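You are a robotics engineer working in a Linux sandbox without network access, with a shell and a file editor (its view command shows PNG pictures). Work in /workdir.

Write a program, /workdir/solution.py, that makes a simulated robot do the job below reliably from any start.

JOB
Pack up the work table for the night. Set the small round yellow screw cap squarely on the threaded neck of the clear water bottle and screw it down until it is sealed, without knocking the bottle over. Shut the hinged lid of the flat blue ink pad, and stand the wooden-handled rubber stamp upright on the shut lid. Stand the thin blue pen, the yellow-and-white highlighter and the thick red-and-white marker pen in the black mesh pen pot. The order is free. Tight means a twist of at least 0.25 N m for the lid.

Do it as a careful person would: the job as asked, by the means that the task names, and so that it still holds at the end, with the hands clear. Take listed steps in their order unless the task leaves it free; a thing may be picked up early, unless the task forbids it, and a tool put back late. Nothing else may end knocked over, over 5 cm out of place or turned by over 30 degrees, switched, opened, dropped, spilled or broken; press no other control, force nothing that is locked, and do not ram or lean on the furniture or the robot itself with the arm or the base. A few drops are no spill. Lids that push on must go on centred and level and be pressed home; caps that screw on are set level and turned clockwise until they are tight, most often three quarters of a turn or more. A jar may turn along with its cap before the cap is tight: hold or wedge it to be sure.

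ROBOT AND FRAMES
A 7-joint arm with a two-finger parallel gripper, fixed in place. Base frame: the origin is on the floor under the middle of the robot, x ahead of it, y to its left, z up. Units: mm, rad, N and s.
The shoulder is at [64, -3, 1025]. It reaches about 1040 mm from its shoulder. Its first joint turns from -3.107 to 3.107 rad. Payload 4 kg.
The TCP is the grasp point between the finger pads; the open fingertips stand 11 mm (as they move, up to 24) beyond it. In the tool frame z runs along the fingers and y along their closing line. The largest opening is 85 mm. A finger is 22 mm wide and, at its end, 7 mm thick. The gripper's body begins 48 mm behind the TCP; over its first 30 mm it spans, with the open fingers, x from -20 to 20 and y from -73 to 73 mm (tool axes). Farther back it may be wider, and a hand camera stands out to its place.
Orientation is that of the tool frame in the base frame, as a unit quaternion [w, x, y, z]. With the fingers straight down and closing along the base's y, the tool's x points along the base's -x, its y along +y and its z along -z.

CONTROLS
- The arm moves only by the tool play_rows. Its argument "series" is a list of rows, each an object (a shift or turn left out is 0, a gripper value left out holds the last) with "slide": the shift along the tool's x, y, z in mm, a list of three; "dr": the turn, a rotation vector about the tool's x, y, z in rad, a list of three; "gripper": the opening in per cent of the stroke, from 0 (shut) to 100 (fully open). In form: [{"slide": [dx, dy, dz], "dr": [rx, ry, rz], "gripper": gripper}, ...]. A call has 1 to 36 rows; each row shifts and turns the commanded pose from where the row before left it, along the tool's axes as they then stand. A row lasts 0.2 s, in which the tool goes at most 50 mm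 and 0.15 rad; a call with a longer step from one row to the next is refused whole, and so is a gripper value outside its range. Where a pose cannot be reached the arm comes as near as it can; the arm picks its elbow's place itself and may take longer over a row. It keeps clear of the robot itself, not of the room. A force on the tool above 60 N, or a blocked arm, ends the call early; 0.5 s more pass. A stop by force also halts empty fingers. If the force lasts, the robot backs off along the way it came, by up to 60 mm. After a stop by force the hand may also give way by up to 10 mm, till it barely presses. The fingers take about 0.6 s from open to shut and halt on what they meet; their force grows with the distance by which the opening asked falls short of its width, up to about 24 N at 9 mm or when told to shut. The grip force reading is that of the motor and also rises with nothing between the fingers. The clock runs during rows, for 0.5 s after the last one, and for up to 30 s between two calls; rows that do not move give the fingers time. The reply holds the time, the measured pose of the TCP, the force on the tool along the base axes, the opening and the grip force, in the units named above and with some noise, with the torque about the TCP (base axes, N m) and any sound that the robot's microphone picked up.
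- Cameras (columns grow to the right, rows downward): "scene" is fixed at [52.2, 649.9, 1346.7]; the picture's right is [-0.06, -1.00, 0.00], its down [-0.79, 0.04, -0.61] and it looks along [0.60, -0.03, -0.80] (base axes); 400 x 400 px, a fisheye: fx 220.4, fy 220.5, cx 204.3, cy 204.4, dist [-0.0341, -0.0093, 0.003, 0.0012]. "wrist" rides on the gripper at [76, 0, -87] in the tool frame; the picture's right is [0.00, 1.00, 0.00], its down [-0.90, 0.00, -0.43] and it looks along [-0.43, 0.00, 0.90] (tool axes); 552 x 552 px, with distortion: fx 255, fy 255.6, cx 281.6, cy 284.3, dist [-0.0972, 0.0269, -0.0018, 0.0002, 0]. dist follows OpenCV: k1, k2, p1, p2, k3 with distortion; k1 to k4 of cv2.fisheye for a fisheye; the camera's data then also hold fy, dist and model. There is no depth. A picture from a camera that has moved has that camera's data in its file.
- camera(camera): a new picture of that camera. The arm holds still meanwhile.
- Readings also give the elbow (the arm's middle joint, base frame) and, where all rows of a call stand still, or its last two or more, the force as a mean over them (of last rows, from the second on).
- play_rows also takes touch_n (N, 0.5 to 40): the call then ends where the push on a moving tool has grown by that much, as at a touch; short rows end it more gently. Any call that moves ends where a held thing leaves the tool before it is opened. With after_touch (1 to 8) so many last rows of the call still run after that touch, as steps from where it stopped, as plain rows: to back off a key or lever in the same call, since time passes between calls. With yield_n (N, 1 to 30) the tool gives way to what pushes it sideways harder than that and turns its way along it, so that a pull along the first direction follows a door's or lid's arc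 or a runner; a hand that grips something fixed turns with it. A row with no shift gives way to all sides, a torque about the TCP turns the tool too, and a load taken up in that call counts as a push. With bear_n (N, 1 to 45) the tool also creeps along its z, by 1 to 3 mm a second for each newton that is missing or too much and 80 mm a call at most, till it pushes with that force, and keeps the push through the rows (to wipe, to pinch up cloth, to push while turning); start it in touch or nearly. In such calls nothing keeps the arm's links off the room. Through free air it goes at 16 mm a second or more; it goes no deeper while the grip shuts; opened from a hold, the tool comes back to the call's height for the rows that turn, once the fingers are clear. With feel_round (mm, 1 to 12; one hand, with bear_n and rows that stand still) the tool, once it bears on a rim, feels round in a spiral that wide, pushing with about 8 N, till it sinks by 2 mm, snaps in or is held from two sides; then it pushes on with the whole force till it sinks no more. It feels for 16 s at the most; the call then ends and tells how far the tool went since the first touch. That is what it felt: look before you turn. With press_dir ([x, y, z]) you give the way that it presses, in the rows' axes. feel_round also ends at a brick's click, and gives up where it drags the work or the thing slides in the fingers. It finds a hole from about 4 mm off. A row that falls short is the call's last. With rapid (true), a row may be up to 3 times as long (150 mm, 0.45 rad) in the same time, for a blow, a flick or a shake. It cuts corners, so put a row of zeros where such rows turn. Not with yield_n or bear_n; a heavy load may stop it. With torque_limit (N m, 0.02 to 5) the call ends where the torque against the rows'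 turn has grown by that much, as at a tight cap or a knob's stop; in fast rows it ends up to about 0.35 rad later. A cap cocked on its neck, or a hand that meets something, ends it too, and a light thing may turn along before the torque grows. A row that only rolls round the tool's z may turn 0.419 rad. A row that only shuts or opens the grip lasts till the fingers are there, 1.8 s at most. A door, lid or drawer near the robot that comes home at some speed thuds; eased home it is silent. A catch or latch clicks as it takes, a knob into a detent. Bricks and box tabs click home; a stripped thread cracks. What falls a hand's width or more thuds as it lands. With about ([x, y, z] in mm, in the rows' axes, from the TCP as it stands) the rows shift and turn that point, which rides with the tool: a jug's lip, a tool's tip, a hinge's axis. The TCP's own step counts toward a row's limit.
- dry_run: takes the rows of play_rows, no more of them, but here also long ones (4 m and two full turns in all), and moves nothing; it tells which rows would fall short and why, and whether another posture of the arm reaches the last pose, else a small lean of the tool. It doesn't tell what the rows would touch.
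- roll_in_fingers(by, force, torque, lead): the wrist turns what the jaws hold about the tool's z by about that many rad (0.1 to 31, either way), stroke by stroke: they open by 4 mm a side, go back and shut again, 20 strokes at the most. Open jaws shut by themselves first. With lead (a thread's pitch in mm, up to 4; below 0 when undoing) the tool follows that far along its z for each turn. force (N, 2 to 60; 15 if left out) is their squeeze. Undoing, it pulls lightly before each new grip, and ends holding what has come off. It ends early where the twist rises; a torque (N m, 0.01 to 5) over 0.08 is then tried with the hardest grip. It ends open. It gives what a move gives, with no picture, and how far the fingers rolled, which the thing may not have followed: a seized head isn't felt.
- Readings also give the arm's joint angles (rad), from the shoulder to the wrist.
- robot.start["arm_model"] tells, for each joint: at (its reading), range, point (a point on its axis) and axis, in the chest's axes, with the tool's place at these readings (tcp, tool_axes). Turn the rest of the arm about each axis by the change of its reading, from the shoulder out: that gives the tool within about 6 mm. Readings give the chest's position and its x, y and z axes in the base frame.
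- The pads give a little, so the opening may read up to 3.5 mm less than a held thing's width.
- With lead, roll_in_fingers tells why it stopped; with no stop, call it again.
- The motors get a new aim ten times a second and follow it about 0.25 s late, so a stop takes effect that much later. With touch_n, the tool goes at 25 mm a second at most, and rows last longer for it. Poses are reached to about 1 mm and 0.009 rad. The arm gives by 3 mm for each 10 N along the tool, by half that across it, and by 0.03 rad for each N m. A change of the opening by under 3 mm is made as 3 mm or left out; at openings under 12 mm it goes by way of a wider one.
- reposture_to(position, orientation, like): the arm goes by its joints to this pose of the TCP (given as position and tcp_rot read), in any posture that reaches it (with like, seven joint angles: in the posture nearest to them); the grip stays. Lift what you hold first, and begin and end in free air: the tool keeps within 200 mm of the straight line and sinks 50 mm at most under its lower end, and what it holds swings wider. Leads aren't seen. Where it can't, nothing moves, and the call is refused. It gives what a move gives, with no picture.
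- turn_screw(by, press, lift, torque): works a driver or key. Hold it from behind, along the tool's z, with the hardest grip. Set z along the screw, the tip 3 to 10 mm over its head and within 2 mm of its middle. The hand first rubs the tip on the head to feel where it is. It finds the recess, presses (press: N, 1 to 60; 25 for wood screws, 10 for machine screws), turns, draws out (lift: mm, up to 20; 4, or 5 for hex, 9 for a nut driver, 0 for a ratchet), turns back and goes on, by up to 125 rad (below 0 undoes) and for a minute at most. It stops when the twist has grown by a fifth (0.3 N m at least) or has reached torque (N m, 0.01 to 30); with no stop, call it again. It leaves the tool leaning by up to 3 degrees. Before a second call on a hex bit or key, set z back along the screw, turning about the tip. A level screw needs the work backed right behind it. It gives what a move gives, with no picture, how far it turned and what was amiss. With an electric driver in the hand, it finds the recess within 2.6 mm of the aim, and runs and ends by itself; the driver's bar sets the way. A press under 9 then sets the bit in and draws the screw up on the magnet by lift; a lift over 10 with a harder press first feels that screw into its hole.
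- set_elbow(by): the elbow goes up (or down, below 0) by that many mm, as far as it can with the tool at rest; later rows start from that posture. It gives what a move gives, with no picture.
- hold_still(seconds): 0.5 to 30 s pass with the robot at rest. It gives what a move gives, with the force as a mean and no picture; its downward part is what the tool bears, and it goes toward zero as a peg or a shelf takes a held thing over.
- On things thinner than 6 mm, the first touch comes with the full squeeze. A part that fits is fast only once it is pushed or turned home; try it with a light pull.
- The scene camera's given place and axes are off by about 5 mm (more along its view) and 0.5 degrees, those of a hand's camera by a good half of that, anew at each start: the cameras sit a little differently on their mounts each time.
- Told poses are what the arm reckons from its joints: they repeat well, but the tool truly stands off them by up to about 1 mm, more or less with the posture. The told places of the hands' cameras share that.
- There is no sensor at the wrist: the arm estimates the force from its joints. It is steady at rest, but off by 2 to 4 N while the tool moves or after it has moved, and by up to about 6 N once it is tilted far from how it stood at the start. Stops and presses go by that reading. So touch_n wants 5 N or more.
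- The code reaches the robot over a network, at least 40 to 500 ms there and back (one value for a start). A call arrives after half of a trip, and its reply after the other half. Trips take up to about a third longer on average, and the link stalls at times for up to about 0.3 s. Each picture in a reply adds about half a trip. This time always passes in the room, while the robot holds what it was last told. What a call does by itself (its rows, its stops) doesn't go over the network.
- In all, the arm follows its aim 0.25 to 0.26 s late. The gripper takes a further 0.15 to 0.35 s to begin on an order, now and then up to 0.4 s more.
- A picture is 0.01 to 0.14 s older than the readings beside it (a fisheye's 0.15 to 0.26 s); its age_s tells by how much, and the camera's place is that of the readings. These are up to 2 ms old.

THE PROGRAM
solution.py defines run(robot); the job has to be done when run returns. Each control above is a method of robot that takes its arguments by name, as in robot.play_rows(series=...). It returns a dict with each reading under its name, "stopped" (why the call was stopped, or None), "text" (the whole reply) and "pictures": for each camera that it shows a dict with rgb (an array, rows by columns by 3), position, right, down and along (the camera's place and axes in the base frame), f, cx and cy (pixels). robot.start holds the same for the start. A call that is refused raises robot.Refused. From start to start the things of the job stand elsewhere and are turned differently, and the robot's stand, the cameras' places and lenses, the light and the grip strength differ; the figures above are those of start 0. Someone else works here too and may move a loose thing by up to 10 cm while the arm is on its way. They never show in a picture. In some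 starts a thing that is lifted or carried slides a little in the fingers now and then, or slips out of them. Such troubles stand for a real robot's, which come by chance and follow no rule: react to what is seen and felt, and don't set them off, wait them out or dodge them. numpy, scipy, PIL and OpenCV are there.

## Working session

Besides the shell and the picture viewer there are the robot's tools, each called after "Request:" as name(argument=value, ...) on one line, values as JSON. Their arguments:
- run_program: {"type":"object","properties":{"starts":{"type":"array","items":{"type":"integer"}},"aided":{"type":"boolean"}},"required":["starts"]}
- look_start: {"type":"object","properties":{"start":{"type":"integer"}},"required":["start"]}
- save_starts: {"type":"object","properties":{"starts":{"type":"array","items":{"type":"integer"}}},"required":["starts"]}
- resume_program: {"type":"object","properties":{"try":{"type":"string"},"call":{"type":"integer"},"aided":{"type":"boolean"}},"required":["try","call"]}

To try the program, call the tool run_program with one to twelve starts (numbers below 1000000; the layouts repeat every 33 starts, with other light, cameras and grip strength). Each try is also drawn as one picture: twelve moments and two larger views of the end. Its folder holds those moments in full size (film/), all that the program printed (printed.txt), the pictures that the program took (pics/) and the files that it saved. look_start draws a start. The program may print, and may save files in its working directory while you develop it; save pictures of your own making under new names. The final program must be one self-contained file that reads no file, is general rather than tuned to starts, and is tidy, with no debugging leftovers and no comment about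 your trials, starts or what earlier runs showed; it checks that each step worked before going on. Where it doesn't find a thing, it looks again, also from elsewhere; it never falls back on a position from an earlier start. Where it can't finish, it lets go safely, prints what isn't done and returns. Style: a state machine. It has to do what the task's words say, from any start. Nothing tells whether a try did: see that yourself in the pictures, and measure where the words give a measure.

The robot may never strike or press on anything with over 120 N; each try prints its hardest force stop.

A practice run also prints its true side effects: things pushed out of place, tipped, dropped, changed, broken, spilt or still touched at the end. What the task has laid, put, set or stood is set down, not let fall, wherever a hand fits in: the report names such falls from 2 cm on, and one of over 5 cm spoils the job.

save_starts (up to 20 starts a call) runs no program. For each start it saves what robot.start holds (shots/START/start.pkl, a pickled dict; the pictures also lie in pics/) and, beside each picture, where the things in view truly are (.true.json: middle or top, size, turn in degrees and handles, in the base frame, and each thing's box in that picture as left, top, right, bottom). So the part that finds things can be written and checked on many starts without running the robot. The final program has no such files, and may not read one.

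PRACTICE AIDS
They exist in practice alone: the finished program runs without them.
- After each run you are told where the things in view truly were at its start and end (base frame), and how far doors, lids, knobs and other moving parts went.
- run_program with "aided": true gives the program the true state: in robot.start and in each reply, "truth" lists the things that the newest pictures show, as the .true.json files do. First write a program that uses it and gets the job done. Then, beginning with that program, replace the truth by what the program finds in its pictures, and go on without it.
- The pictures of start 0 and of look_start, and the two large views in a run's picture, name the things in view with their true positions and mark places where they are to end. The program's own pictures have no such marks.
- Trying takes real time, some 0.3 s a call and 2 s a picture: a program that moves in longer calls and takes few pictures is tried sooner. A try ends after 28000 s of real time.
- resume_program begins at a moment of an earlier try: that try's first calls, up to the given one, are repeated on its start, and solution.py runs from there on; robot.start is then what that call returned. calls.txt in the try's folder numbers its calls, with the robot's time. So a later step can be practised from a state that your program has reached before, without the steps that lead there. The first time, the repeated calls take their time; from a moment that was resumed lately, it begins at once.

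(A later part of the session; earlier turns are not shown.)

Request:
run_program(starts=[312,313,314,315,316,317,318,319,320,321,322,328])

```text
start 312: the program ran to its end; ended at 588 s after 324 calls; force stops 0; side effects: none; picture: runs/065_start312/film.png
truly, at the start (base frame, mm): water bottle middle [396.0, 113.0, 886.0], turned -18.0 degrees; ink pad lid middle [454.0, 489.0, 822.0], turned to 110.0 degrees (shut 0.0, open 180.0); rubber stamp middle [675.0, 339.0, 817.0], turned -135.0 degrees; ink pad middle [448.0, 542.0, 786.0], turned -173.0 degrees; pen middle [566.0, 122.0, 785.0], turned -104.0 degrees; pen pot middle [674.0, 72.0, 829.0], turned -148.0 degrees; highlighter middle [540.0, -47.0, 788.0], turned 0.0 degrees; marker pen middle [441.0, -101.0, 789.0], turned 0.0 degrees
truly, at the end (base frame, mm): water bottle middle [391.0, 113.0, 886.0], turned 173.0 degrees; ink pad lid middle [448.0, 543.0, 794.0], turned to -0.0 degrees (shut 0.0, open 180.0); rubber stamp middle [448.0, 546.0, 833.0], turned -56.0 degrees; ink pad middle [448.0, 543.0, 786.0], turned -173.0 degrees; pen middle [650.0, 80.0, 853.0], turned -48.0 degrees; pen pot middle [674.0, 72.0, 829.0], turned -147.0 degrees; highlighter middle [676.0, 55.0, 851.0], turned 83.0 degrees; marker pen middle [676.0, 90.0, 843.0], turned 54.0 degrees; marker pen cap middle [676.0, 90.0, 896.0], turned 54.0 degrees; highlighter cap middle [676.0, 55.0, 804.0], turned 83.0 degrees; lid middle [391.0, 113.0, 990.0], turned -1.0 degrees; kitchen scale middle [730.0, -120.0, 789.0], turned -90.0 degrees; middle table drawer middle [548.0, 25.0, 657.0], slid to 0.0 (shut 0.0, open 330.0); spray bottle trigger middle [917.0, -16.0, 1005.0], turned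 to -0.0 degrees (shut 0.0, open 20.0); index card middle [655.0, -300.0, 780.0], turned -85.0 degrees; spray bottle middle [930.0, -50.0, 915.0], turned -70.0 degrees
truly, parts that move: ink pad lid turns from 0 (shut) to 180 (open) degrees: 110 at the start, -0 to 110 on the way, -0 at the end; poetry book cover turns from 0 (shut) to 180 (open) degrees: -0 at the start, -0 to -0 on the way, -0 at the end; spray bottle trigger turns from 0 (shut) to 20 (open) degrees: -0 at the start, -0 to -0 on the way, -0 at the end; left table drawer slides from 0 (shut) to 330 (open) mm: 0 at the start, 0 to 0 on the way, 0 at the end; middle table drawer slides from 0 (shut) to 330 (open) mm: 0 at the start, 0 to 0 on the way, 0 at the end; kitchen scale tare button slides from 0 (shut) to 2 (open) mm: -0 at the start, -0 to -0 on the way, -0 at the end; desk fan vanes turns from 0 (shut) to 180 (open) degrees: -0 at the start, -0 to -0 on the way, -0 at the end
Trouble with standing the thin pen in the pot: it slipped out of the fingers.
Trouble with standing the thin pen in the pot: it slipped out of the fingers.
The cap is tight: it holds a twist of 0.41 N m.

start 313: the program ran to its end; ended at 493 s after 293 calls; force stops 0; side effects: none; picture: runs/065_start313/film.png
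truly, at the start (base frame, mm): water bottle middle [551.0, 269.0, 886.0], turned -18.0 degrees; ink pad lid middle [401.0, 358.0, 822.0], turned to 110.0 degrees (shut 0.0, open 180.0); rubber stamp middle [512.0, 356.0, 817.0], turned 84.0 degrees; ink pad middle [373.0, 404.0, 786.0], turned -148.0 degrees; pen middle [453.0, -188.0, 785.0], turned 97.0 degrees; pen pot middle [616.0, 86.0, 829.0], turned 89.0 degrees; highlighter middle [491.0, -47.0, 788.0], turned 0.0 degrees; marker pen middle [391.0, -101.0, 789.0], turned 0.0 degrees; lid middle [460.0, 250.0, 786.0], turned -90.0 degrees
truly, at the end (base frame, mm): water bottle middle [554.0, 271.0, 886.0], turned 172.0 degrees; ink pad lid middle [373.0, 405.0, 794.0], turned to -0.0 degrees (shut 0.0, open 180.0); rubber stamp middle [373.0, 405.0, 833.0], turned 104.0 degrees; ink pad middle [373.0, 405.0, 786.0], turned -148.0 degrees; pen middle [596.0, 104.0, 855.0], turned -55.0 degrees; pen pot middle [616.0, 86.0, 829.0], turned 89.0 degrees; highlighter middle [604.0, 76.0, 851.0], turned 102.0 degrees; marker pen middle [625.0, 102.0, 843.0], turned 37.0 degrees; marker pen cap middle [625.0, 102.0, 896.0], turned 37.0 degrees; highlighter cap middle [604.0, 76.0, 804.0], turned 102.0 degrees; lid middle [554.0, 271.0, 990.0], turned -139.0 degrees; kitchen scale middle [680.0, -120.0, 789.0], turned -90.0 degrees; middle table drawer middle [498.0, 25.0, 657.0], slid to 0.0 (shut 0.0, open 330.0); spray bottle middle [880.0, -50.0, 915.0], turned -70.0 degrees; index card middle [605.0, -300.0, 780.0], turned -85.0 degrees; pencil middle [865.0, 110.0, 784.0], turned -81.0 degrees
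truly, parts that move: ink pad lid turns from 0 (shut) to 180 (open) degrees: 110 at the start, -0 to 110 on the way, -0 at the end; poetry book cover turns from 0 (shut) to 180 (open) degrees: -0 at the start, -0 to -0 on the way, -0 at the end; desk fan vanes turns from 0 (shut) to 180 (open) degrees: -0 at the start, -0 to -0 on the way, -0 at the end; spray bottle trigger turns from 0 (shut) to 20 (open) degrees: -0 at the start, -0 to -0 on the way, -0 at the end; left table drawer slides from 0 (shut) to 330 (open) mm: 0 at the start, 0 to 0 on the way, 0 at the end; middle table drawer slides from 0 (shut) to 330 (open) mm: 0 at the start, 0 to 0 on the way, 0 at the end; kitchen scale tare button slides from 0 (shut) to 2 (open) mm: -0 at the start, -0 to -0 on the way, -0 at the end; history book cover turns from 0 (shut) to 180 (open) degrees: -0 at the start, -0 to -0 on the way, -0 at the end
The cap is tight: it holds a twist of 0.40 N m.

start 314: the program ran to its end; ended at 582 s after 263 calls; force stops 0; side effects: none; picture: runs/065_start314/film.png
truly, at the start (base frame, mm): water bottle middle [619.0, 124.0, 886.0], turned 138.0 degrees; ink pad lid middle [532.0, 561.0, 822.0], turned to 110.0 degrees (shut 0.0, open 180.0); rubber stamp middle [517.0, 367.0, 817.0], turned 179.0 degrees; ink pad middle [489.0, 594.0, 786.0], turned -127.0 degrees; pen middle [413.0, 112.0, 785.0], turned 127.0 degrees; pen pot middle [794.0, 145.0, 829.0], turned 149.0 degrees; highlighter middle [540.0, -47.0, 788.0], turned 0.0 degrees; marker pen middle [441.0, -101.0, 789.0], turned 0.0 degrees
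truly, at the end (base frame, mm): water bottle middle [615.0, 128.0, 886.0], turned -30.0 degrees; ink pad lid middle [489.0, 595.0, 794.0], turned to -0.0 degrees (shut 0.0, open 180.0); rubber stamp middle [489.0, 596.0, 833.0], turned -163.0 degrees; pen middle [799.0, 144.0, 843.0], turned 161.0 degrees; pen pot middle [794.0, 145.0, 829.0], turned 149.0 degrees; highlighter middle [797.0, 127.0, 851.0], turned 83.0 degrees; marker pen middle [804.0, 160.0, 843.0], turned 38.0 degrees; lid middle [615.0, 128.0, 990.0], turned -63.0 degrees; marker pen cap middle [804.0, 160.0, 896.0], turned 38.0 degrees; highlighter cap middle [797.0, 127.0, 804.0], turned 83.0 degrees; spray bottle middle [930.0, -50.0, 915.0], turned -70.0 degrees; kitchen scale middle [730.0, -120.0, 789.0], turned -90.0 degrees; pencil middle [915.0, 110.0, 784.0], turned -81.0 degrees; sponge middle [925.0, 285.0, 796.0]; desk fan speed dial middle [1045.0, 150.0, 827.0], turned to 0.0 degrees (shut 0.0, open 120.0); desk fan vanes middle [1073.0, 150.0, 1045.0], turned to -0.0 degrees (shut 0.0, open 180.0)
truly, parts that move: ink pad lid turns from 0 (shut) to 180 (open) degrees: 110 at the start, -0 to 110 on the way, -0 at the end; poetry book cover turns from 0 (shut) to 180 (open) degrees: -0 at the start, -0 to -0 on the way, -0 at the end; spray bottle trigger turns from 0 (shut) to 20 (open) degrees: -0 at the start, -0 to -0 on the way, -0 at the end; left table drawer slides from 0 (shut) to 330 (open) mm: 0 at the start, 0 to 0 on the way, 0 at the end; middle table drawer slides from 0 (shut) to 330 (open) mm: 0 at the start, 0 to 0 on the way, 0 at the end; kitchen scale tare button slides from 0 (shut) to 2 (open) mm: -0 at the start, -0 to -0 on the way, -0 at the end; desk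 fan vanes turns from 0 (shut) to 180 (open) degrees: -0 at the start, -0 to -0 on the way, -0 at the end; desk fan speed dial turns from 0 (shut) to 120 (open) degrees: 0 at the start, 0 to 0 on the way, 0 at the end
The cap is tight: it holds a twist of 0.53 N m.

start 315: the program ran to its end; ended at 588 s after 277 calls; force stops 0; side effects: none; picture: runs/065_start315/film.png
truly, at the start (base frame, mm): water bottle middle [629.0, 115.0, 886.0], turned 95.0 degrees; ink pad lid middle [510.0, 396.0, 822.0], turned to 110.0 degrees (shut 0.0, open 180.0); rubber stamp middle [813.0, 253.0, 817.0], turned 101.0 degrees; ink pad middle [520.0, 343.0, 786.0], turned 10.0 degrees; pen middle [478.0, 107.0, 785.0], turned 142.0 degrees; pen pot middle [799.0, 132.0, 829.0], turned -16.0 degrees; highlighter middle [540.0, -97.0, 788.0], turned 0.0 degrees; marker pen middle [441.0, -151.0, 789.0], turned 0.0 degrees; lid middle [510.0, 200.0, 786.0], turned -90.0 degrees; highlighter cap middle [541.0, -50.0, 788.0], turned 0.0 degrees
truly, at the end (base frame, mm): water bottle middle [628.0, 113.0, 886.0], turned -75.0 degrees; ink pad lid middle [520.0, 343.0, 794.0], turned to -0.0 degrees (shut 0.0, open 180.0); rubber stamp middle [520.0, 343.0, 833.0], turned 142.0 degrees; ink pad middle [520.0, 343.0, 786.0], turned 10.0 degrees; pen middle [788.0, 144.0, 845.0], turned 41.0 degrees; pen pot middle [794.0, 131.0, 829.0], turned -14.0 degrees; highlighter middle [798.0, 112.0, 838.0], turned 37.0 degrees; marker pen middle [807.0, 144.0, 844.0], turned 37.0 degrees; highlighter cap middle [798.0, 112.0, 885.0], turned 37.0 degrees; lid middle [628.0, 113.0, 990.0], turned 179.0 degrees; marker pen cap middle [810.0, 142.0, 896.0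], turned 37.0 degrees; spray bottle trigger middle [917.0, -66.0, 1005.0], turned to -0.0 degrees (shut 0.0, open 20.0); spray bottle middle [930.0, -100.0, 915.0], turned -70.0 degrees; pencil middle [915.0, 60.0, 784.0], turned -81.0 degrees; kitchen scale middle [730.0, -170.0, 789.0], turned -90.0 degrees; kitchen scale tare button middle [644.0, -225.0, 799.0], slid to -0.0 (shut 0.0, open 2.0)
truly, parts that move: ink pad lid turns from 0 (shut) to 180 (open) degrees: 110 at the start, -0 to 110 on the way, -0 at the end; poetry book cover turns from 0 (shut) to 180 (open) degrees: -0 at the start, -0 to -0 on the way, -0 at the end; spray bottle trigger turns from 0 (shut) to 20 (open) degrees: -0 at the start, -0 to -0 on the way, -0 at the end; left table drawer slides from 0 (shut) to 330 (open) mm: 0 at the start, 0 to 0 on the way, 0 at the end; middle table drawer slides from 0 (shut) to 330 (open) mm: 0 at the start, 0 to 0 on the way, 0 at the end; desk fan vanes turns from 0 (shut) to 180 (open) degrees: -0 at the start, -0 to -0 on the way, -0 at the end; desk fan speed dial turns from 0 (shut) to 120 (open) degrees: 0 at the start, 0 to 0 on the way, 0 at the end; kitchen scale tare button slides from 0 (shut) to 2 (open) mm: -0 at the start, -0 to -0 on the way, -0 at the end
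The cap is tight: it holds a twist of 0.30 N m.

start 316: the program ran to its end; ended at 493 s after 278 calls; force stops 0; side effects: none; picture: runs/065_start316/film.png
truly, at the start (base frame, mm): water bottle middle [537.0, 253.0, 886.0], turned 45.0 degrees; ink pad lid middle [343.0, 414.0, 822.0], turned to 110.0 degrees (shut 0.0, open 180.0); rubber stamp middle [500.0, 419.0, 817.0], turned -95.0 degrees; ink pad middle [362.0, 364.0, 786.0], turned 20.0 degrees; pen middle [374.0, 104.0, 785.0], turned -60.0 degrees; pen pot middle [542.0, 131.0, 829.0], turned 171.0 degrees; highlighter middle [491.0, 3.0, 788.0], turned 0.0 degrees; marker pen middle [391.0, -51.0, 789.0], turned 0.0 degrees; marker pen cap middle [392.0, 1.0, 789.0], turned 0.0 degrees; highlighter cap middle [491.0, 50.0, 788.0], turned 0.0 degrees; kitchen scale tare button middle [594.0, -125.0, 799.0], slid to -0.0 (shut 0.0, open 2.0)
truly, at the end (base frame, mm): water bottle middle [530.0, 254.0, 886.0], turned -125.0 degrees; ink pad lid middle [363.0, 364.0, 794.0], turned to -0.0 degrees (shut 0.0, open 180.0); rubber stamp middle [361.0, 365.0, 833.0], turned 26.0 degrees; ink pad middle [363.0, 364.0, 786.0], turned 20.0 degrees; pen middle [544.0, 120.0, 843.0], turned -23.0 degrees; pen pot middle [542.0, 131.0, 829.0], turned 171.0 degrees; highlighter middle [558.0, 143.0, 850.0], turned 103.0 degrees; marker pen middle [543.0, 150.0, 859.0], turned 103.0 degrees; highlighter cap middle [557.0, 127.0, 806.0], turned 103.0 degrees; marker pen cap middle [544.0, 150.0, 807.0], turned 103.0 degrees; kitchen scale middle [680.0, -70.0, 789.0], turned -90.0 degrees; index card middle [605.0, -250.0, 780.0], turned -85.0 degrees; index card middle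 [705.0, -245.0, 780.0], turned -93.0 degrees; spray bottle middle [880.0, 0.0, 915.0], turned -70.0 degrees; pencil middle [865.0, 160.0, 784.0], turned -81.0 degrees
truly, parts that move: ink pad lid turns from 0 (shut) to 180 (open) degrees: 110 at the start, -0 to 110 on the way, -0 at the end; kitchen scale tare button slides from 0 (shut) to 2 (open) mm: -0 at the start, -0 to -0 on the way, -0 at the end; poetry book cover turns from 0 (shut) to 180 (open) degrees: -0 at the start, -0 to -0 on the way, -0 at the end; desk fan vanes turns from 0 (shut) to 180 (open) degrees: -0 at the start, -0 to -0 on the way, -0 at the end; spray bottle trigger turns from 0 (shut) to 20 (open) degrees: -0 at the start, -0 to -0 on the way, -0 at the end; history book cover turns from 0 (shut) to 180 (open) degrees: -0 at the start, -0 to -0 on the way, -0 at the end
The cap is tight: it holds a twist of 0.37 N m.

start 317: the program ran to its end; ended at 737 s after 387 calls; force stops 0; side effects: none; picture: runs/065_start317/film.png
truly, at the start (base frame, mm): water bottle middle [353.0, 96.0, 886.0], turned -156.0 degrees; ink pad lid middle [479.0, 462.0, 822.0], turned to 110.0 degrees (shut 0.0, open 180.0); rubber stamp middle [612.0, 74.0, 817.0], turned -140.0 degrees; ink pad middle [488.0, 515.0, 786.0], turned 170.0 degrees; pen middle [356.0, 180.0, 785.0], turned -171.0 degrees; pen pot middle [734.0, 149.0, 829.0], turned 151.0 degrees; highlighter middle [490.0, -47.0, 788.0], turned 0.0 degrees; marker pen middle [391.0, -101.0, 789.0], turned 0.0 degrees; marker pen cap middle [392.0, -49.0, 789.0], turned 0.0 degrees; highlighter cap middle [491.0, 0.0, 788.0], turned 0.0 degrees
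truly, at the end (base frame, mm): water bottle middle [361.0, 89.0, 886.0], turned 38.0 degrees; ink pad lid middle [489.0, 516.0, 794.0], turned to -0.0 degrees (shut 0.0, open 180.0); rubber stamp middle [489.0, 516.0, 833.0], turned -40.0 degrees; ink pad middle [489.0, 516.0, 786.0], turned 170.0 degrees; pen middle [716.0, 127.0, 854.0], turned -142.0 degrees; pen pot middle [734.0, 149.0, 829.0], turned 151.0 degrees; highlighter middle [720.0, 158.0, 838.0], turned 38.0 degrees; marker pen middle [750.0, 138.0, 859.0], turned -17.0 degrees; highlighter cap middle [720.0, 158.0, 885.0], turned 38.0 degrees; marker pen cap middle [750.0, 138.0, 806.0], turned -17.0 degrees; lid middle [361.0, 89.0, 990.0], turned 14.0 degrees; pencil middle [865.0, 110.0, 784.0], turned -81.0 degrees; sponge middle [875.0, 285.0, 796.0]; poetry book cover middle [680.0, 466.0, 811.0], turned to -0.0 degrees (shut 0.0, open 180.0); book middle [680.0, 462.0, 795.0], turned -90.0 degrees; kitchen scale middle [680.0, -120.0, 789.0], turned -90.0 degrees
truly, parts that move: ink pad lid turns from 0 (shut) to 180 (open) degrees: 110 at the start, -0 to 110 on the way, -0 at the end; poetry book cover turns from 0 (shut) to 180 (open) degrees: -0 at the start, -0 to -0 on the way, -0 at the end; desk fan vanes turns from 0 (shut) to 180 (open) degrees: -0 at the start, -0 to -0 on the way, -0 at the end; spray bottle trigger turns from 0 (shut) to 20 (open) degrees: -0 at the start, -0 to -0 on the way, -0 at the end; left table drawer slides from 0 (shut) to 330 (open) mm: 0 at the start, 0 to 0 on the way, 0 at the end; middle table drawer slides from 0 (shut) to 330 (open) mm: 0 at the start, 0 to 0 on the way, 0 at the end; right table drawer slides from 0 (shut) to 330 (open)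 mm: 0 at the start, 0 to 0 on the way, 0 at the end; history book cover turns from 0 (shut) to 180 (open) degrees: -0 at the start, -0 to -0 on the way, -0 at the end
Trouble with standing the thin pen in the pot: it slipped out of the fingers.
The cap is tight: it holds a twist of 0.40 N m.
Trouble with standing the thin pen in the pot: the thin pen is not to be seen.

start 318: the program ran to its end; ended at 693 s after 356 calls; force stops 0; side effects: none; picture: runs/065_start318/film.png
truly, at the start (base frame, mm): water bottle middle [445.0, 180.0, 886.0], turned 83.0 degrees; ink pad lid middle [588.0, 305.0, 822.0], turned to 110.0 degrees (shut 0.0, open 180.0); rubber stamp middle [771.0, 259.0, 817.0], turned 27.0 degrees; ink pad middle [550.0, 343.0, 786.0], turned -135.0 degrees; pen middle [641.0, -24.0, 785.0], turned -83.0 degrees; pen pot middle [677.0, 126.0, 829.0], turned -146.0 degrees; highlighter middle [590.0, -47.0, 788.0], turned 0.0 degrees; marker pen middle [491.0, -101.0, 789.0], turned 0.0 degrees
truly, at the end (base frame, mm): water bottle middle [444.0, 180.0, 886.0], turned -87.0 degrees; ink pad lid middle [550.0, 344.0, 794.0], turned to -0.0 degrees (shut 0.0, open 180.0); rubber stamp middle [549.0, 345.0, 833.0], turned 127.0 degrees; ink pad middle [550.0, 344.0, 786.0], turned -135.0 degrees; pen middle [677.0, 124.0, 844.0], turned 17.0 degrees; pen pot middle [671.0, 124.0, 829.0], turned -144.0 degrees; highlighter middle [686.0, 113.0, 851.0], turned 104.0 degrees; marker pen middle [682.0, 140.0, 843.0], turned 35.0 degrees; marker pen cap middle [682.0, 140.0, 896.0], turned 35.0 degrees; highlighter cap middle [686.0, 113.0, 804.0], turned 104.0 degrees; kitchen scale middle [780.0, -120.0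, 789.0], turned -90.0 degrees; lid middle [444.0, 180.0, 990.0], turned -164.0 degrees; middle table drawer middle [598.0, 25.0, 657.0], slid to 0.0 (shut 0.0, open 330.0); spray bottle trigger middle [967.0, -16.0, 1005.0], turned to -0.0 degrees (shut 0.0, open 20.0); spray bottle middle [980.0, -50.0, 915.0], turned -70.0 degrees; index card middle [705.0, -300.0, 780.0], turned -85.0 degrees
truly, parts that move: ink pad lid turns from 0 (shut) to 180 (open) degrees: 110 at the start, -0 to 110 on the way, -0 at the end; poetry book cover turns from 0 (shut) to 180 (open) degrees: -0 at the start, -0 to -0 on the way, -0 at the end; middle table drawer slides from 0 (shut) to 330 (open) mm: 0 at the start, 0 to 0 on the way, 0 at the end; spray bottle trigger turns from 0 (shut) to 20 (open) degrees: -0 at the start, -0 to -0 on the way, -0 at the end; kitchen scale tare button slides from 0 (shut) to 2 (open) mm: -0 at the start, -0 to -0 on the way, -0 at the end; history book cover turns from 0 (shut) to 180 (open) degrees: -0 at the start, -0 to -0 on the way, -0 at the end; left table drawer slides from 0 (shut) to 330 (open) mm: 0 at the start, 0 to 0 on the way, 0 at the end
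Trouble with standing the highlighter in the pot: it did not touch down where it should.
Trouble with standing the thin pen in the pot: a finger came down on something.
Trouble with standing the thin pen in the pot: a finger came down on something.
The cap is tight: it holds a twist of 0.47 N m.

start 319: the program ran to its end; ended at 586 s after 348 calls; force stops 0; side effects: none; picture: runs/065_start319/film.png
truly, at the start (base frame, mm): water bottle middle [595.0, 141.0, 886.0], turned 27.0 degrees; ink pad lid middle [507.0, 464.0, 822.0], turned to 110.0 degrees (shut 0.0, open 180.0); rubber stamp middle [722.0, 321.0, 817.0], turned -143.0 degrees; ink pad middle [525.0, 414.0, 786.0], turned 20.0 degrees; pen middle [406.0, 237.0, 785.0], turned 83.0 degrees; pen pot middle [802.0, 152.0, 829.0], turned 31.0 degrees; highlighter middle [541.0, 3.0, 788.0], turned 0.0 degrees; marker pen middle [441.0, -51.0, 789.0], turned 0.0 degrees; marker pen cap middle [442.0, 2.0, 789.0], turned 0.0 degrees; highlighter cap middle [541.0, 50.0, 788.0], turned 0.0 degrees; kitchen scale tare button middle [644.0, -125.0, 799.0], slid to -0.0 (shut 0.0, open 2.0)
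truly, at the end (base frame, mm): water bottle middle [595.0, 145.0, 886.0], turned -144.0 degrees; ink pad lid middle [525.0, 414.0, 794.0], turned to -0.0 degrees (shut 0.0, open 180.0); rubber stamp middle [525.0, 414.0, 833.0], turned -64.0 degrees; ink pad middle [525.0, 414.0, 786.0], turned 20.0 degrees; pen middle [781.0, 113.0, 844.0], turned 108.0 degrees; pen pot middle [769.0, 113.0, 829.0], turned 30.0 degrees; highlighter middle [762.0, 120.0, 847.0], turned -28.0 degrees; marker pen middle [752.0, 105.0, 843.0], turned 15.0 degrees; lid middle [595.0, 145.0, 990.0], turned 35.0 degrees; marker pen cap middle [752.0, 105.0, 896.0], turned 15.0 degrees; highlighter cap middle [775.0, 103.0, 806.0], turned -28.0 degrees; pencil middle [915.0, 160.0, 784.0], turned -81.0 degrees; sponge middle [925.0, 335.0, 796.0]; spray bottle middle [930.0, 0.0, 915.0], turned -70.0 degrees; kitchen scale middle [730.0, -70.0, 789.0], turned -90.0 degrees; poetry book cover middle [730.0, 517.0, 811.0], turned to -0.0 degrees (shut 0.0, open 180.0)
truly, parts that move: ink pad lid turns from 0 (shut) to 180 (open) degrees: 110 at the start, -0 to 110 on the way, -0 at the end; kitchen scale tare button slides from 0 (shut) to 2 (open) mm: -0 at the start, -0 to -0 on the way, -0 at the end; spray bottle trigger turns from 0 (shut) to 20 (open) degrees: -0 at the start, -0 to -0 on the way, -0 at the end; poetry book cover turns from 0 (shut) to 180 (open) degrees: -0 at the start, -0 to -0 on the way, -0 at the end; left table drawer slides from 0 (shut) to 330 (open) mm: 0 at the start, 0 to 0 on the way, 0 at the end; middle table drawer slides from 0 (shut) to 330 (open) mm: 0 at the start, 0 to 0 on the way, 0 at the end; desk fan vanes turns from 0 (shut) to 180 (open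) degrees: -0 at the start, -0 to -0 on the way, -0 at the end; desk fan speed dial turns from 0 (shut) to 120 (open) degrees: 0 at the start, 0 to 0 on the way, 0 at the end
Trouble with standing the marker pen in the pot: it slipped out of the fingers.
Trouble with standing the marker pen in the pot: it slipped out of the fingers.
Trouble with standing the marker pen in the pot: it slipped out of the fingers.
The cap is tight: it holds a twist of 0.45 N m.

start 320: the program ran to its end; ended at 534 s after 284 calls; force stops 0; side effects: none; picture: runs/065_start320/film.png
truly, at the start (base frame, mm): water bottle middle [624.0, 65.0, 886.0], turned 55.0 degrees; ink pad lid middle [449.0, 513.0, 822.0], turned to 110.0 degrees (shut 0.0, open 180.0); rubber stamp middle [523.0, 339.0, 817.0], turned -24.0 degrees; ink pad middle [459.0, 566.0, 786.0], turned 169.0 degrees; pen middle [436.0, 165.0, 785.0], turned -71.0 degrees; pen pot middle [585.0, 203.0, 829.0], turned 83.0 degrees; highlighter middle [540.0, -47.0, 788.0], turned 0.0 degrees; marker pen middle [441.0, -101.0, 789.0], turned 0.0 degrees
truly, at the end (base frame, mm): water bottle middle [627.0, 66.0, 886.0], turned -114.0 degrees; ink pad lid middle [460.0, 567.0, 794.0], turned to -0.0 degrees (shut 0.0, open 180.0); rubber stamp middle [462.0, 568.0, 833.0], turned 96.0 degrees; pen middle [585.0, 198.0, 843.0], turned 135.0 degrees; pen pot middle [585.0, 203.0, 829.0], turned 83.0 degrees; highlighter middle [594.0, 219.0, 851.0], turned -20.0 degrees; marker pen middle [607.0, 195.0, 844.0], turned -84.0 degrees; marker pen cap middle [615.0, 202.0, 895.0], turned -84.0 degrees; highlighter cap middle [594.0, 219.0, 804.0], turned -20.0 degrees; lid middle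 [627.0, 66.0, 990.0], turned -80.0 degrees; poetry book cover middle [730.0, 466.0, 811.0], turned to -0.0 degrees (shut 0.0, open 180.0); book middle [730.0, 462.0, 795.0], turned -90.0 degrees; left table drawer middle [548.0, 545.0, 657.0], slid to 0.0 (shut 0.0, open 330.0); book label middle [882.0, 450.0, 780.0], turned -90.0 degrees; sponge middle [925.0, 285.0, 796.0]
truly, parts that move: ink pad lid turns from 0 (shut) to 180 (open) degrees: 110 at the start, -0 to 110 on the way, -0 at the end; poetry book cover turns from 0 (shut) to 180 (open) degrees: -0 at the start, -0 to -0 on the way, -0 at the end; spray bottle trigger turns from 0 (shut) to 20 (open) degrees: -0 at the start, -0 to -0 on the way, -0 at the end; left table drawer slides from 0 (shut) to 330 (open) mm: 0 at the start, 0 to 0 on the way, 0 at the end; middle table drawer slides from 0 (shut) to 330 (open) mm: 0 at the start, 0 to 0 on the way, 0 at the end; kitchen scale tare button slides from 0 (shut) to 2 (open) mm: -0 at the start, -0 to -0 on the way, -0 at the end
The cap is tight: it holds a twist of 0.27 N m.

start 321: the program ran to its end; ended at 471 s after 272 calls; force stops 0; side effects: none; picture: runs/065_start321/film.png
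truly, at the start (base frame, mm): water bottle middle [524.0, 78.0, 886.0], turned 116.0 degrees; ink pad lid middle [418.0, 476.0, 822.0], turned to 110.0 degrees (shut 0.0, open 180.0); rubber stamp middle [673.0, 336.0, 817.0], turned 30.0 degrees; ink pad middle [432.0, 424.0, 786.0], turned 16.0 degrees; pen middle [363.0, 69.0, 785.0], turned 91.0 degrees; pen pot middle [680.0, 94.0, 829.0], turned 21.0 degrees; highlighter middle [540.0, -47.0, 788.0], turned 0.0 degrees; marker pen middle [441.0, -101.0, 789.0], turned 0.0 degrees; marker pen cap middle [442.0, -49.0, 789.0], turned 0.0 degrees; highlighter cap middle [541.0, 0.0, 788.0], turned 0.0 degrees
truly, at the end (base frame, mm): water bottle middle [527.0, 77.0, 886.0], turned -54.0 degrees; ink pad lid middle [432.0, 424.0, 794.0], turned to -0.0 degrees (shut 0.0, open 180.0); rubber stamp middle [432.0, 423.0, 833.0], turned 150.0 degrees; pen middle [676.0, 85.0, 844.0], turned -53.0 degrees; pen pot middle [680.0, 94.0, 829.0], turned 21.0 degrees; highlighter middle [688.0, 109.0, 852.0], turned -40.0 degrees; marker pen middle [702.0, 99.0, 857.0], turned -38.0 degrees; lid middle [527.0, 77.0, 990.0], turned -41.0 degrees; highlighter cap middle [690.0, 109.0, 804.0], turned -40.0 degrees; marker pen cap middle [695.0, 83.0, 808.0], turned -38.0 degrees; poetry book cover middle [730.0, 466.0, 811.0], turned to -0.0 degrees (shut 0.0, open 180.0); book middle [730.0, 462.0, 795.0], turned -90.0 degrees; pencil middle [915.0, 110.0, 784.0], turned -81.0 degrees; sponge middle [925.0, 285.0, 796.0]; middle table drawer middle [548.0, 25.0, 657.0], slid to 0.0 (shut 0.0, open 330.0); kitchen scale middle [730.0, -120.0, 789.0], turned -90.0 degrees
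truly, parts that move: ink pad lid turns from 0 (shut) to 180 (open) degrees: 110 at the start, -0 to 110 on the way, -0 at the end; poetry book cover turns from 0 (shut) to 180 (open) degrees: -0 at the start, -0 to -0 on the way, -0 at the end; spray bottle trigger turns from 0 (shut) to 20 (open) degrees: -0 at the start, -0 to -0 on the way, -0 at the end; middle table drawer slides from 0 (shut) to 330 (open) mm: 0 at the start, 0 to 0 on the way, 0 at the end; history book cover turns from 0 (shut) to 180 (open) degrees: -0 at the start, -0 to -0 on the way, -0 at the end; kitchen scale tare button slides from 0 (shut) to 2 (open) mm: -0 at the start, -0 to -0 on the way, -0 at the end; desk fan vanes turns from 0 (shut) to 180 (open) degrees: -0 at the start, -0 to -0 on the way, -0 at the end; desk fan speed dial turns from 0 (shut) to 120 (open) degrees: 0 at the start, 0 to 0 on the way, 0 at the end
The cap is tight: it holds a twist of 0.26 N m.

start 322: the program ran to its end; ended at 532 s after 304 calls; force stops 0; side effects: none; picture: runs/065_start322/film.png
truly, at the start (base frame, mm): water bottle middle [540.0, 187.0, 886.0], turned -117.0 degrees; ink pad lid middle [316.0, 677.0, 822.0], turned to 110.0 degrees (shut 0.0, open 180.0); rubber stamp middle [781.0, 247.0, 817.0], turned 19.0 degrees; ink pad middle [356.0, 641.0, 786.0], turned 48.0 degrees; pen middle [360.0, 206.0, 785.0], turned -41.0 degrees; pen pot middle [641.0, 308.0, 829.0], turned -81.0 degrees; highlighter middle [491.0, 3.0, 788.0], turned 0.0 degrees; marker pen middle [391.0, -51.0, 789.0], turned 0.0 degrees; lid middle [460.0, 300.0, 786.0], turned -90.0 degrees; highlighter cap middle [491.0, 50.0, 788.0], turned 0.0 degrees; marker pen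 cap middle [392.0, 1.0, 789.0], turned 0.0 degrees
truly, at the end (base frame, mm): water bottle middle [542.0, 186.0, 886.0], turned 72.0 degrees; ink pad lid middle [356.0, 641.0, 794.0], turned to -0.0 degrees (shut 0.0, open 180.0); rubber stamp middle [354.0, 641.0, 833.0], turned 98.0 degrees; ink pad middle [356.0, 641.0, 786.0], turned 48.0 degrees; pen middle [630.0, 309.0, 844.0], turned 86.0 degrees; pen pot middle [638.0, 304.0, 829.0], turned -79.0 degrees; highlighter middle [654.0, 302.0, 849.0], turned 10.0 degrees; marker pen middle [633.0, 289.0, 842.0], turned -53.0 degrees; marker pen cap middle [612.0, 286.0, 889.0], turned -53.0 degrees; lid middle [542.0, 186.0, 990.0], turned -162.0 degrees; highlighter cap middle [641.0, 315.0, 806.0], turned 10.0 degrees; poetry book cover middle [680.0, 516.0, 811.0], turned to -0.0 degrees (shut 0.0, open 180.0); book middle [680.0, 512.0, 795.0], turned -90.0 degrees; sponge middle [875.0, 335.0, 796.0]; book label middle [832.0, 500.0, 780.0], turned -90.0 degrees; left table drawer middle [498.0, 595.0, 657.0], slid to 0.0 (shut 0.0, open 330.0)
truly, parts that move: ink pad lid turns from 0 (shut) to 180 (open) degrees: 110 at the start, -0 to 110 on the way, -0 at the end; spray bottle trigger turns from 0 (shut) to 20 (open) degrees: -0 at the start, -0 to -0 on the way, -0 at the end; poetry book cover turns from 0 (shut) to 180 (open) degrees: -0 at the start, -0 to -0 on the way, -0 at the end; desk fan vanes turns from 0 (shut) to 180 (open) degrees: -0 at the start, -0 to -0 on the way, -0 at the end; kitchen scale tare button slides from 0 (shut) to 2 (open) mm: -0 at the start, -0 to -0 on the way, -0 at the end; left table drawer slides from 0 (shut) to 330 (open) mm: 0 at the start, 0 to 0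 on the way, 0 at the end; desk fan speed dial turns from 0 (shut) to 120 (open) degrees: 0 at the start, 0 to 0 on the way, 0 at the end; middle table drawer slides from 0 (shut) to 330 (open) mm: 0 at the start, 0 to 0 on the way, 0 at the end
The cap is tight: it holds a twist of 0.27 N m.

start 328: the program ran to its end; ended at 625 s after 370 calls; force stops 0; side effects: none; picture: runs/065_start328/film.png
truly, at the start (base frame, mm): water bottle middle [794.0, 243.0, 886.0], turned -92.0 degrees; ink pad lid middle [469.0, 426.0, 822.0], turned to 110.0 degrees (shut 0.0, open 180.0); rubber stamp middle [634.0, 276.0, 817.0], turned -173.0 degrees; ink pad middle [522.0, 423.0, 786.0], turned 86.0 degrees; pen middle [684.0, 95.0, 785.0], turned 90.0 degrees; pen pot middle [793.0, 112.0, 829.0], turned 168.0 degrees; highlighter middle [590.0, -47.0, 788.0], turned 0.0 degrees; marker pen middle [491.0, -101.0, 789.0], turned 0.0 degrees; marker pen cap middle [492.0, -49.0, 789.0], turned 0.0 degrees; highlighter cap middle [591.0, 0.0, 788.0], turned 0.0 degrees; kitchen scale tare button middle [694.0, -175.0, 799.0], slid to -0.0 (shut 0.0, open 2.0)
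truly, at the end (base frame, mm): water bottle middle [785.0, 237.0, 886.0], turned 133.0 degrees; ink pad lid middle [523.0, 424.0, 794.0], turned to -0.0 degrees (shut 0.0, open 180.0); rubber stamp middle [524.0, 426.0, 833.0], turned -13.0 degrees; ink pad middle [523.0, 424.0, 786.0], turned 87.0 degrees; pen middle [780.0, 95.0, 850.0], turned 4.0 degrees; pen pot middle [793.0, 112.0, 829.0], turned 168.0 degrees; highlighter middle [777.0, 107.0, 838.0], turned 37.0 degrees; marker pen middle [803.0, 128.0, 843.0], turned 37.0 degrees; highlighter cap middle [776.0, 109.0, 885.0], turned 37.0 degrees; lid middle [785.0, 237.0, 990.0], turned -96.0 degrees; marker pen cap middle [803.0, 128.0, 896.0], turned 37.0 degrees; pencil middle [965.0, 110.0, 784.0], turned -81.0 degrees; kitchen scale middle [780.0, -120.0, 789.0], turned -90.0 degrees; middle table drawer middle [598.0, 25.0, 657.0], slid to 0.0 (shut 0.0, open 330.0); sponge middle [975.0, 285.0, 796.0]; poetry book cover middle [780.0, 466.0, 811.0], turned to -0.0 degrees (shut 0.0, open 180.0)
truly, parts that move: ink pad lid turns from 0 (shut) to 180 (open) degrees: 110 at the start, 0 to 110 on the way, -0 at the end; kitchen scale tare button slides from 0 (shut) to 2 (open) mm: -0 at the start, -0 to -0 on the way, -0 at the end; left table drawer slides from 0 (shut) to 330 (open) mm: 0 at the start, 0 to 0 on the way, 0 at the end; poetry book cover turns from 0 (shut) to 180 (open) degrees: -0 at the start, -0 to -0 on the way, -0 at the end; middle table drawer slides from 0 (shut) to 330 (open) mm: 0 at the start, 0 to 0 on the way, 0 at the end; desk fan vanes turns from 0 (shut) to 180 (open) degrees: -0 at the start, -0 to -0 on the way, -0 at the end; desk fan speed dial turns from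 0 (shut) to 120 (open) degrees: 0 at the start, 0 to 0 on the way, 0 at the end; spray bottle trigger turns from 0 (shut) to 20 (open) degrees: -0 at the start, -0 to -0 on the way, -0 at the end
The cap binds and takes the bottle along under the hardest press; twist at rest: 0.12 N m.
```

View /workdir/runs/065_start317/film.png

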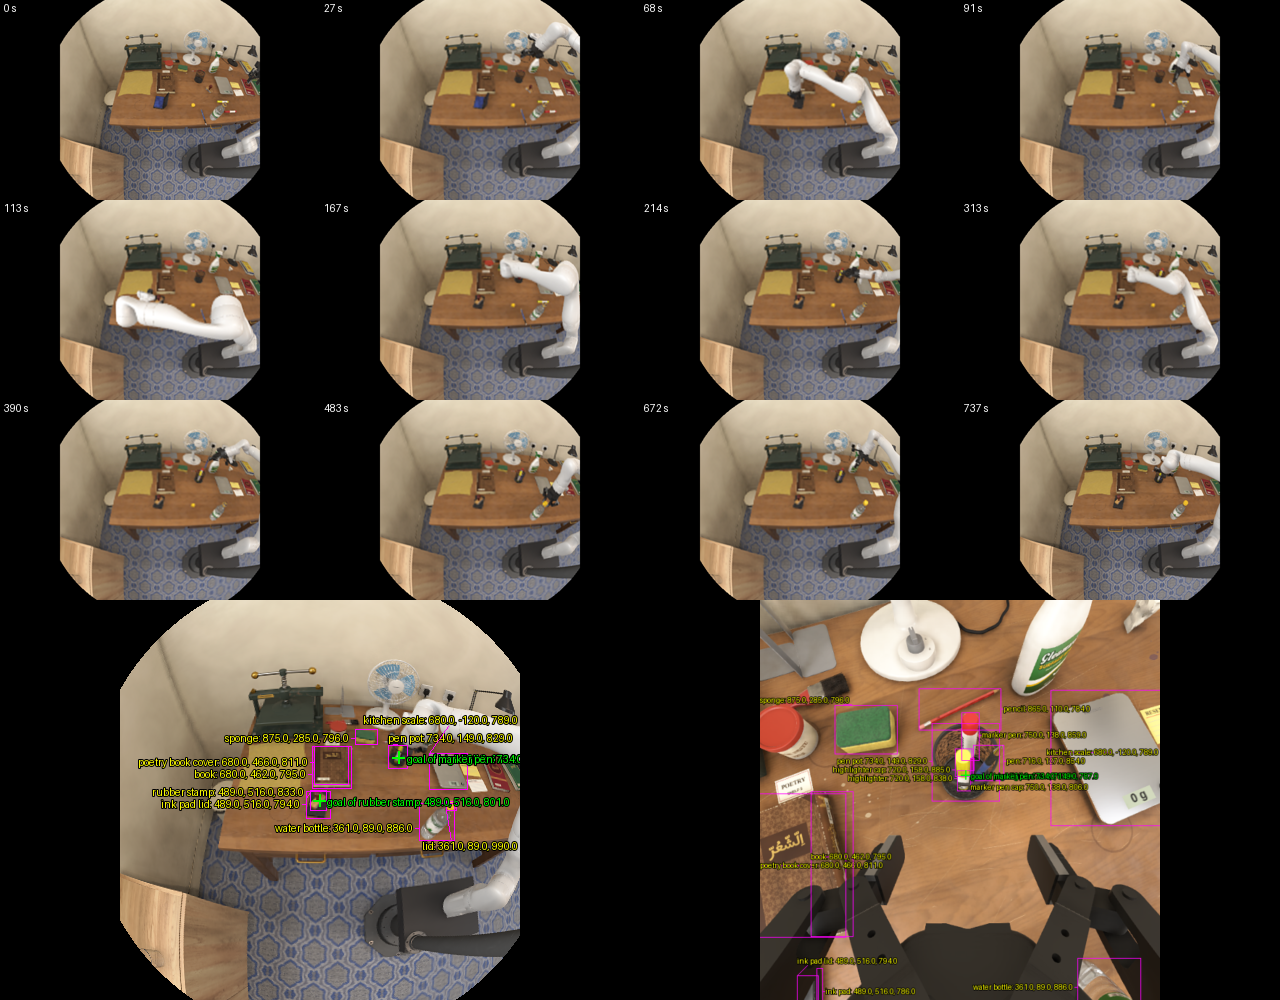

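View /workdir/runs/065_start316/film.png

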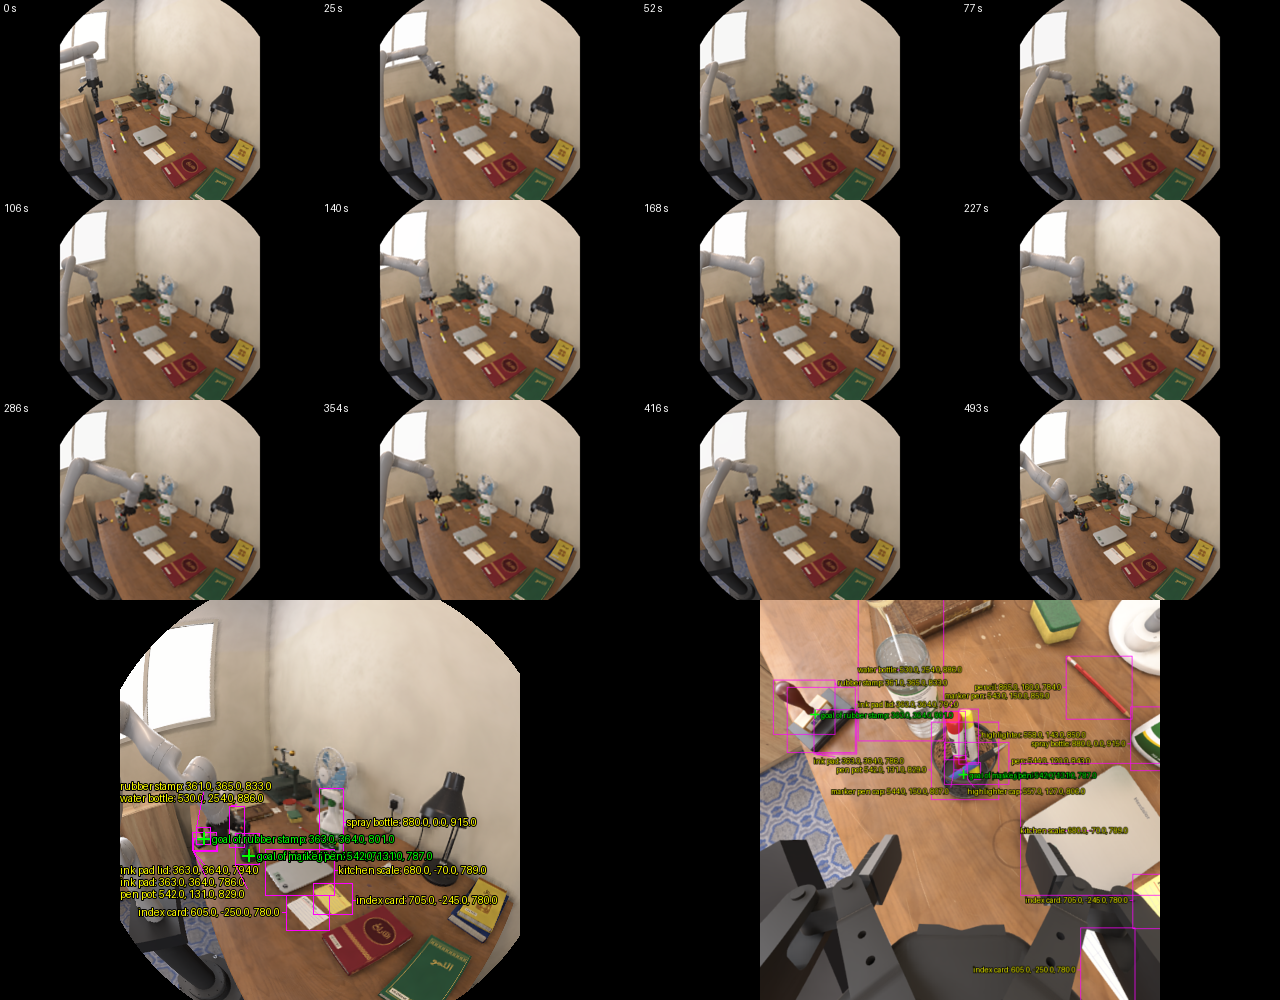

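```bash
cd /workdir && head -5 runs/065_start317/calls.txt | cut -c1-300; grep -n "left the tool" runs/065_start31[279]/calls.txt | cut -c1-300; ls runs/065_start317/pics | wc -l
```

```text
1 7.6 s reposture_to
2 7.8 s camera
3 11.4 s reposture_to
4 11.6 s camera
5 14.0 s reposture_to
218
```

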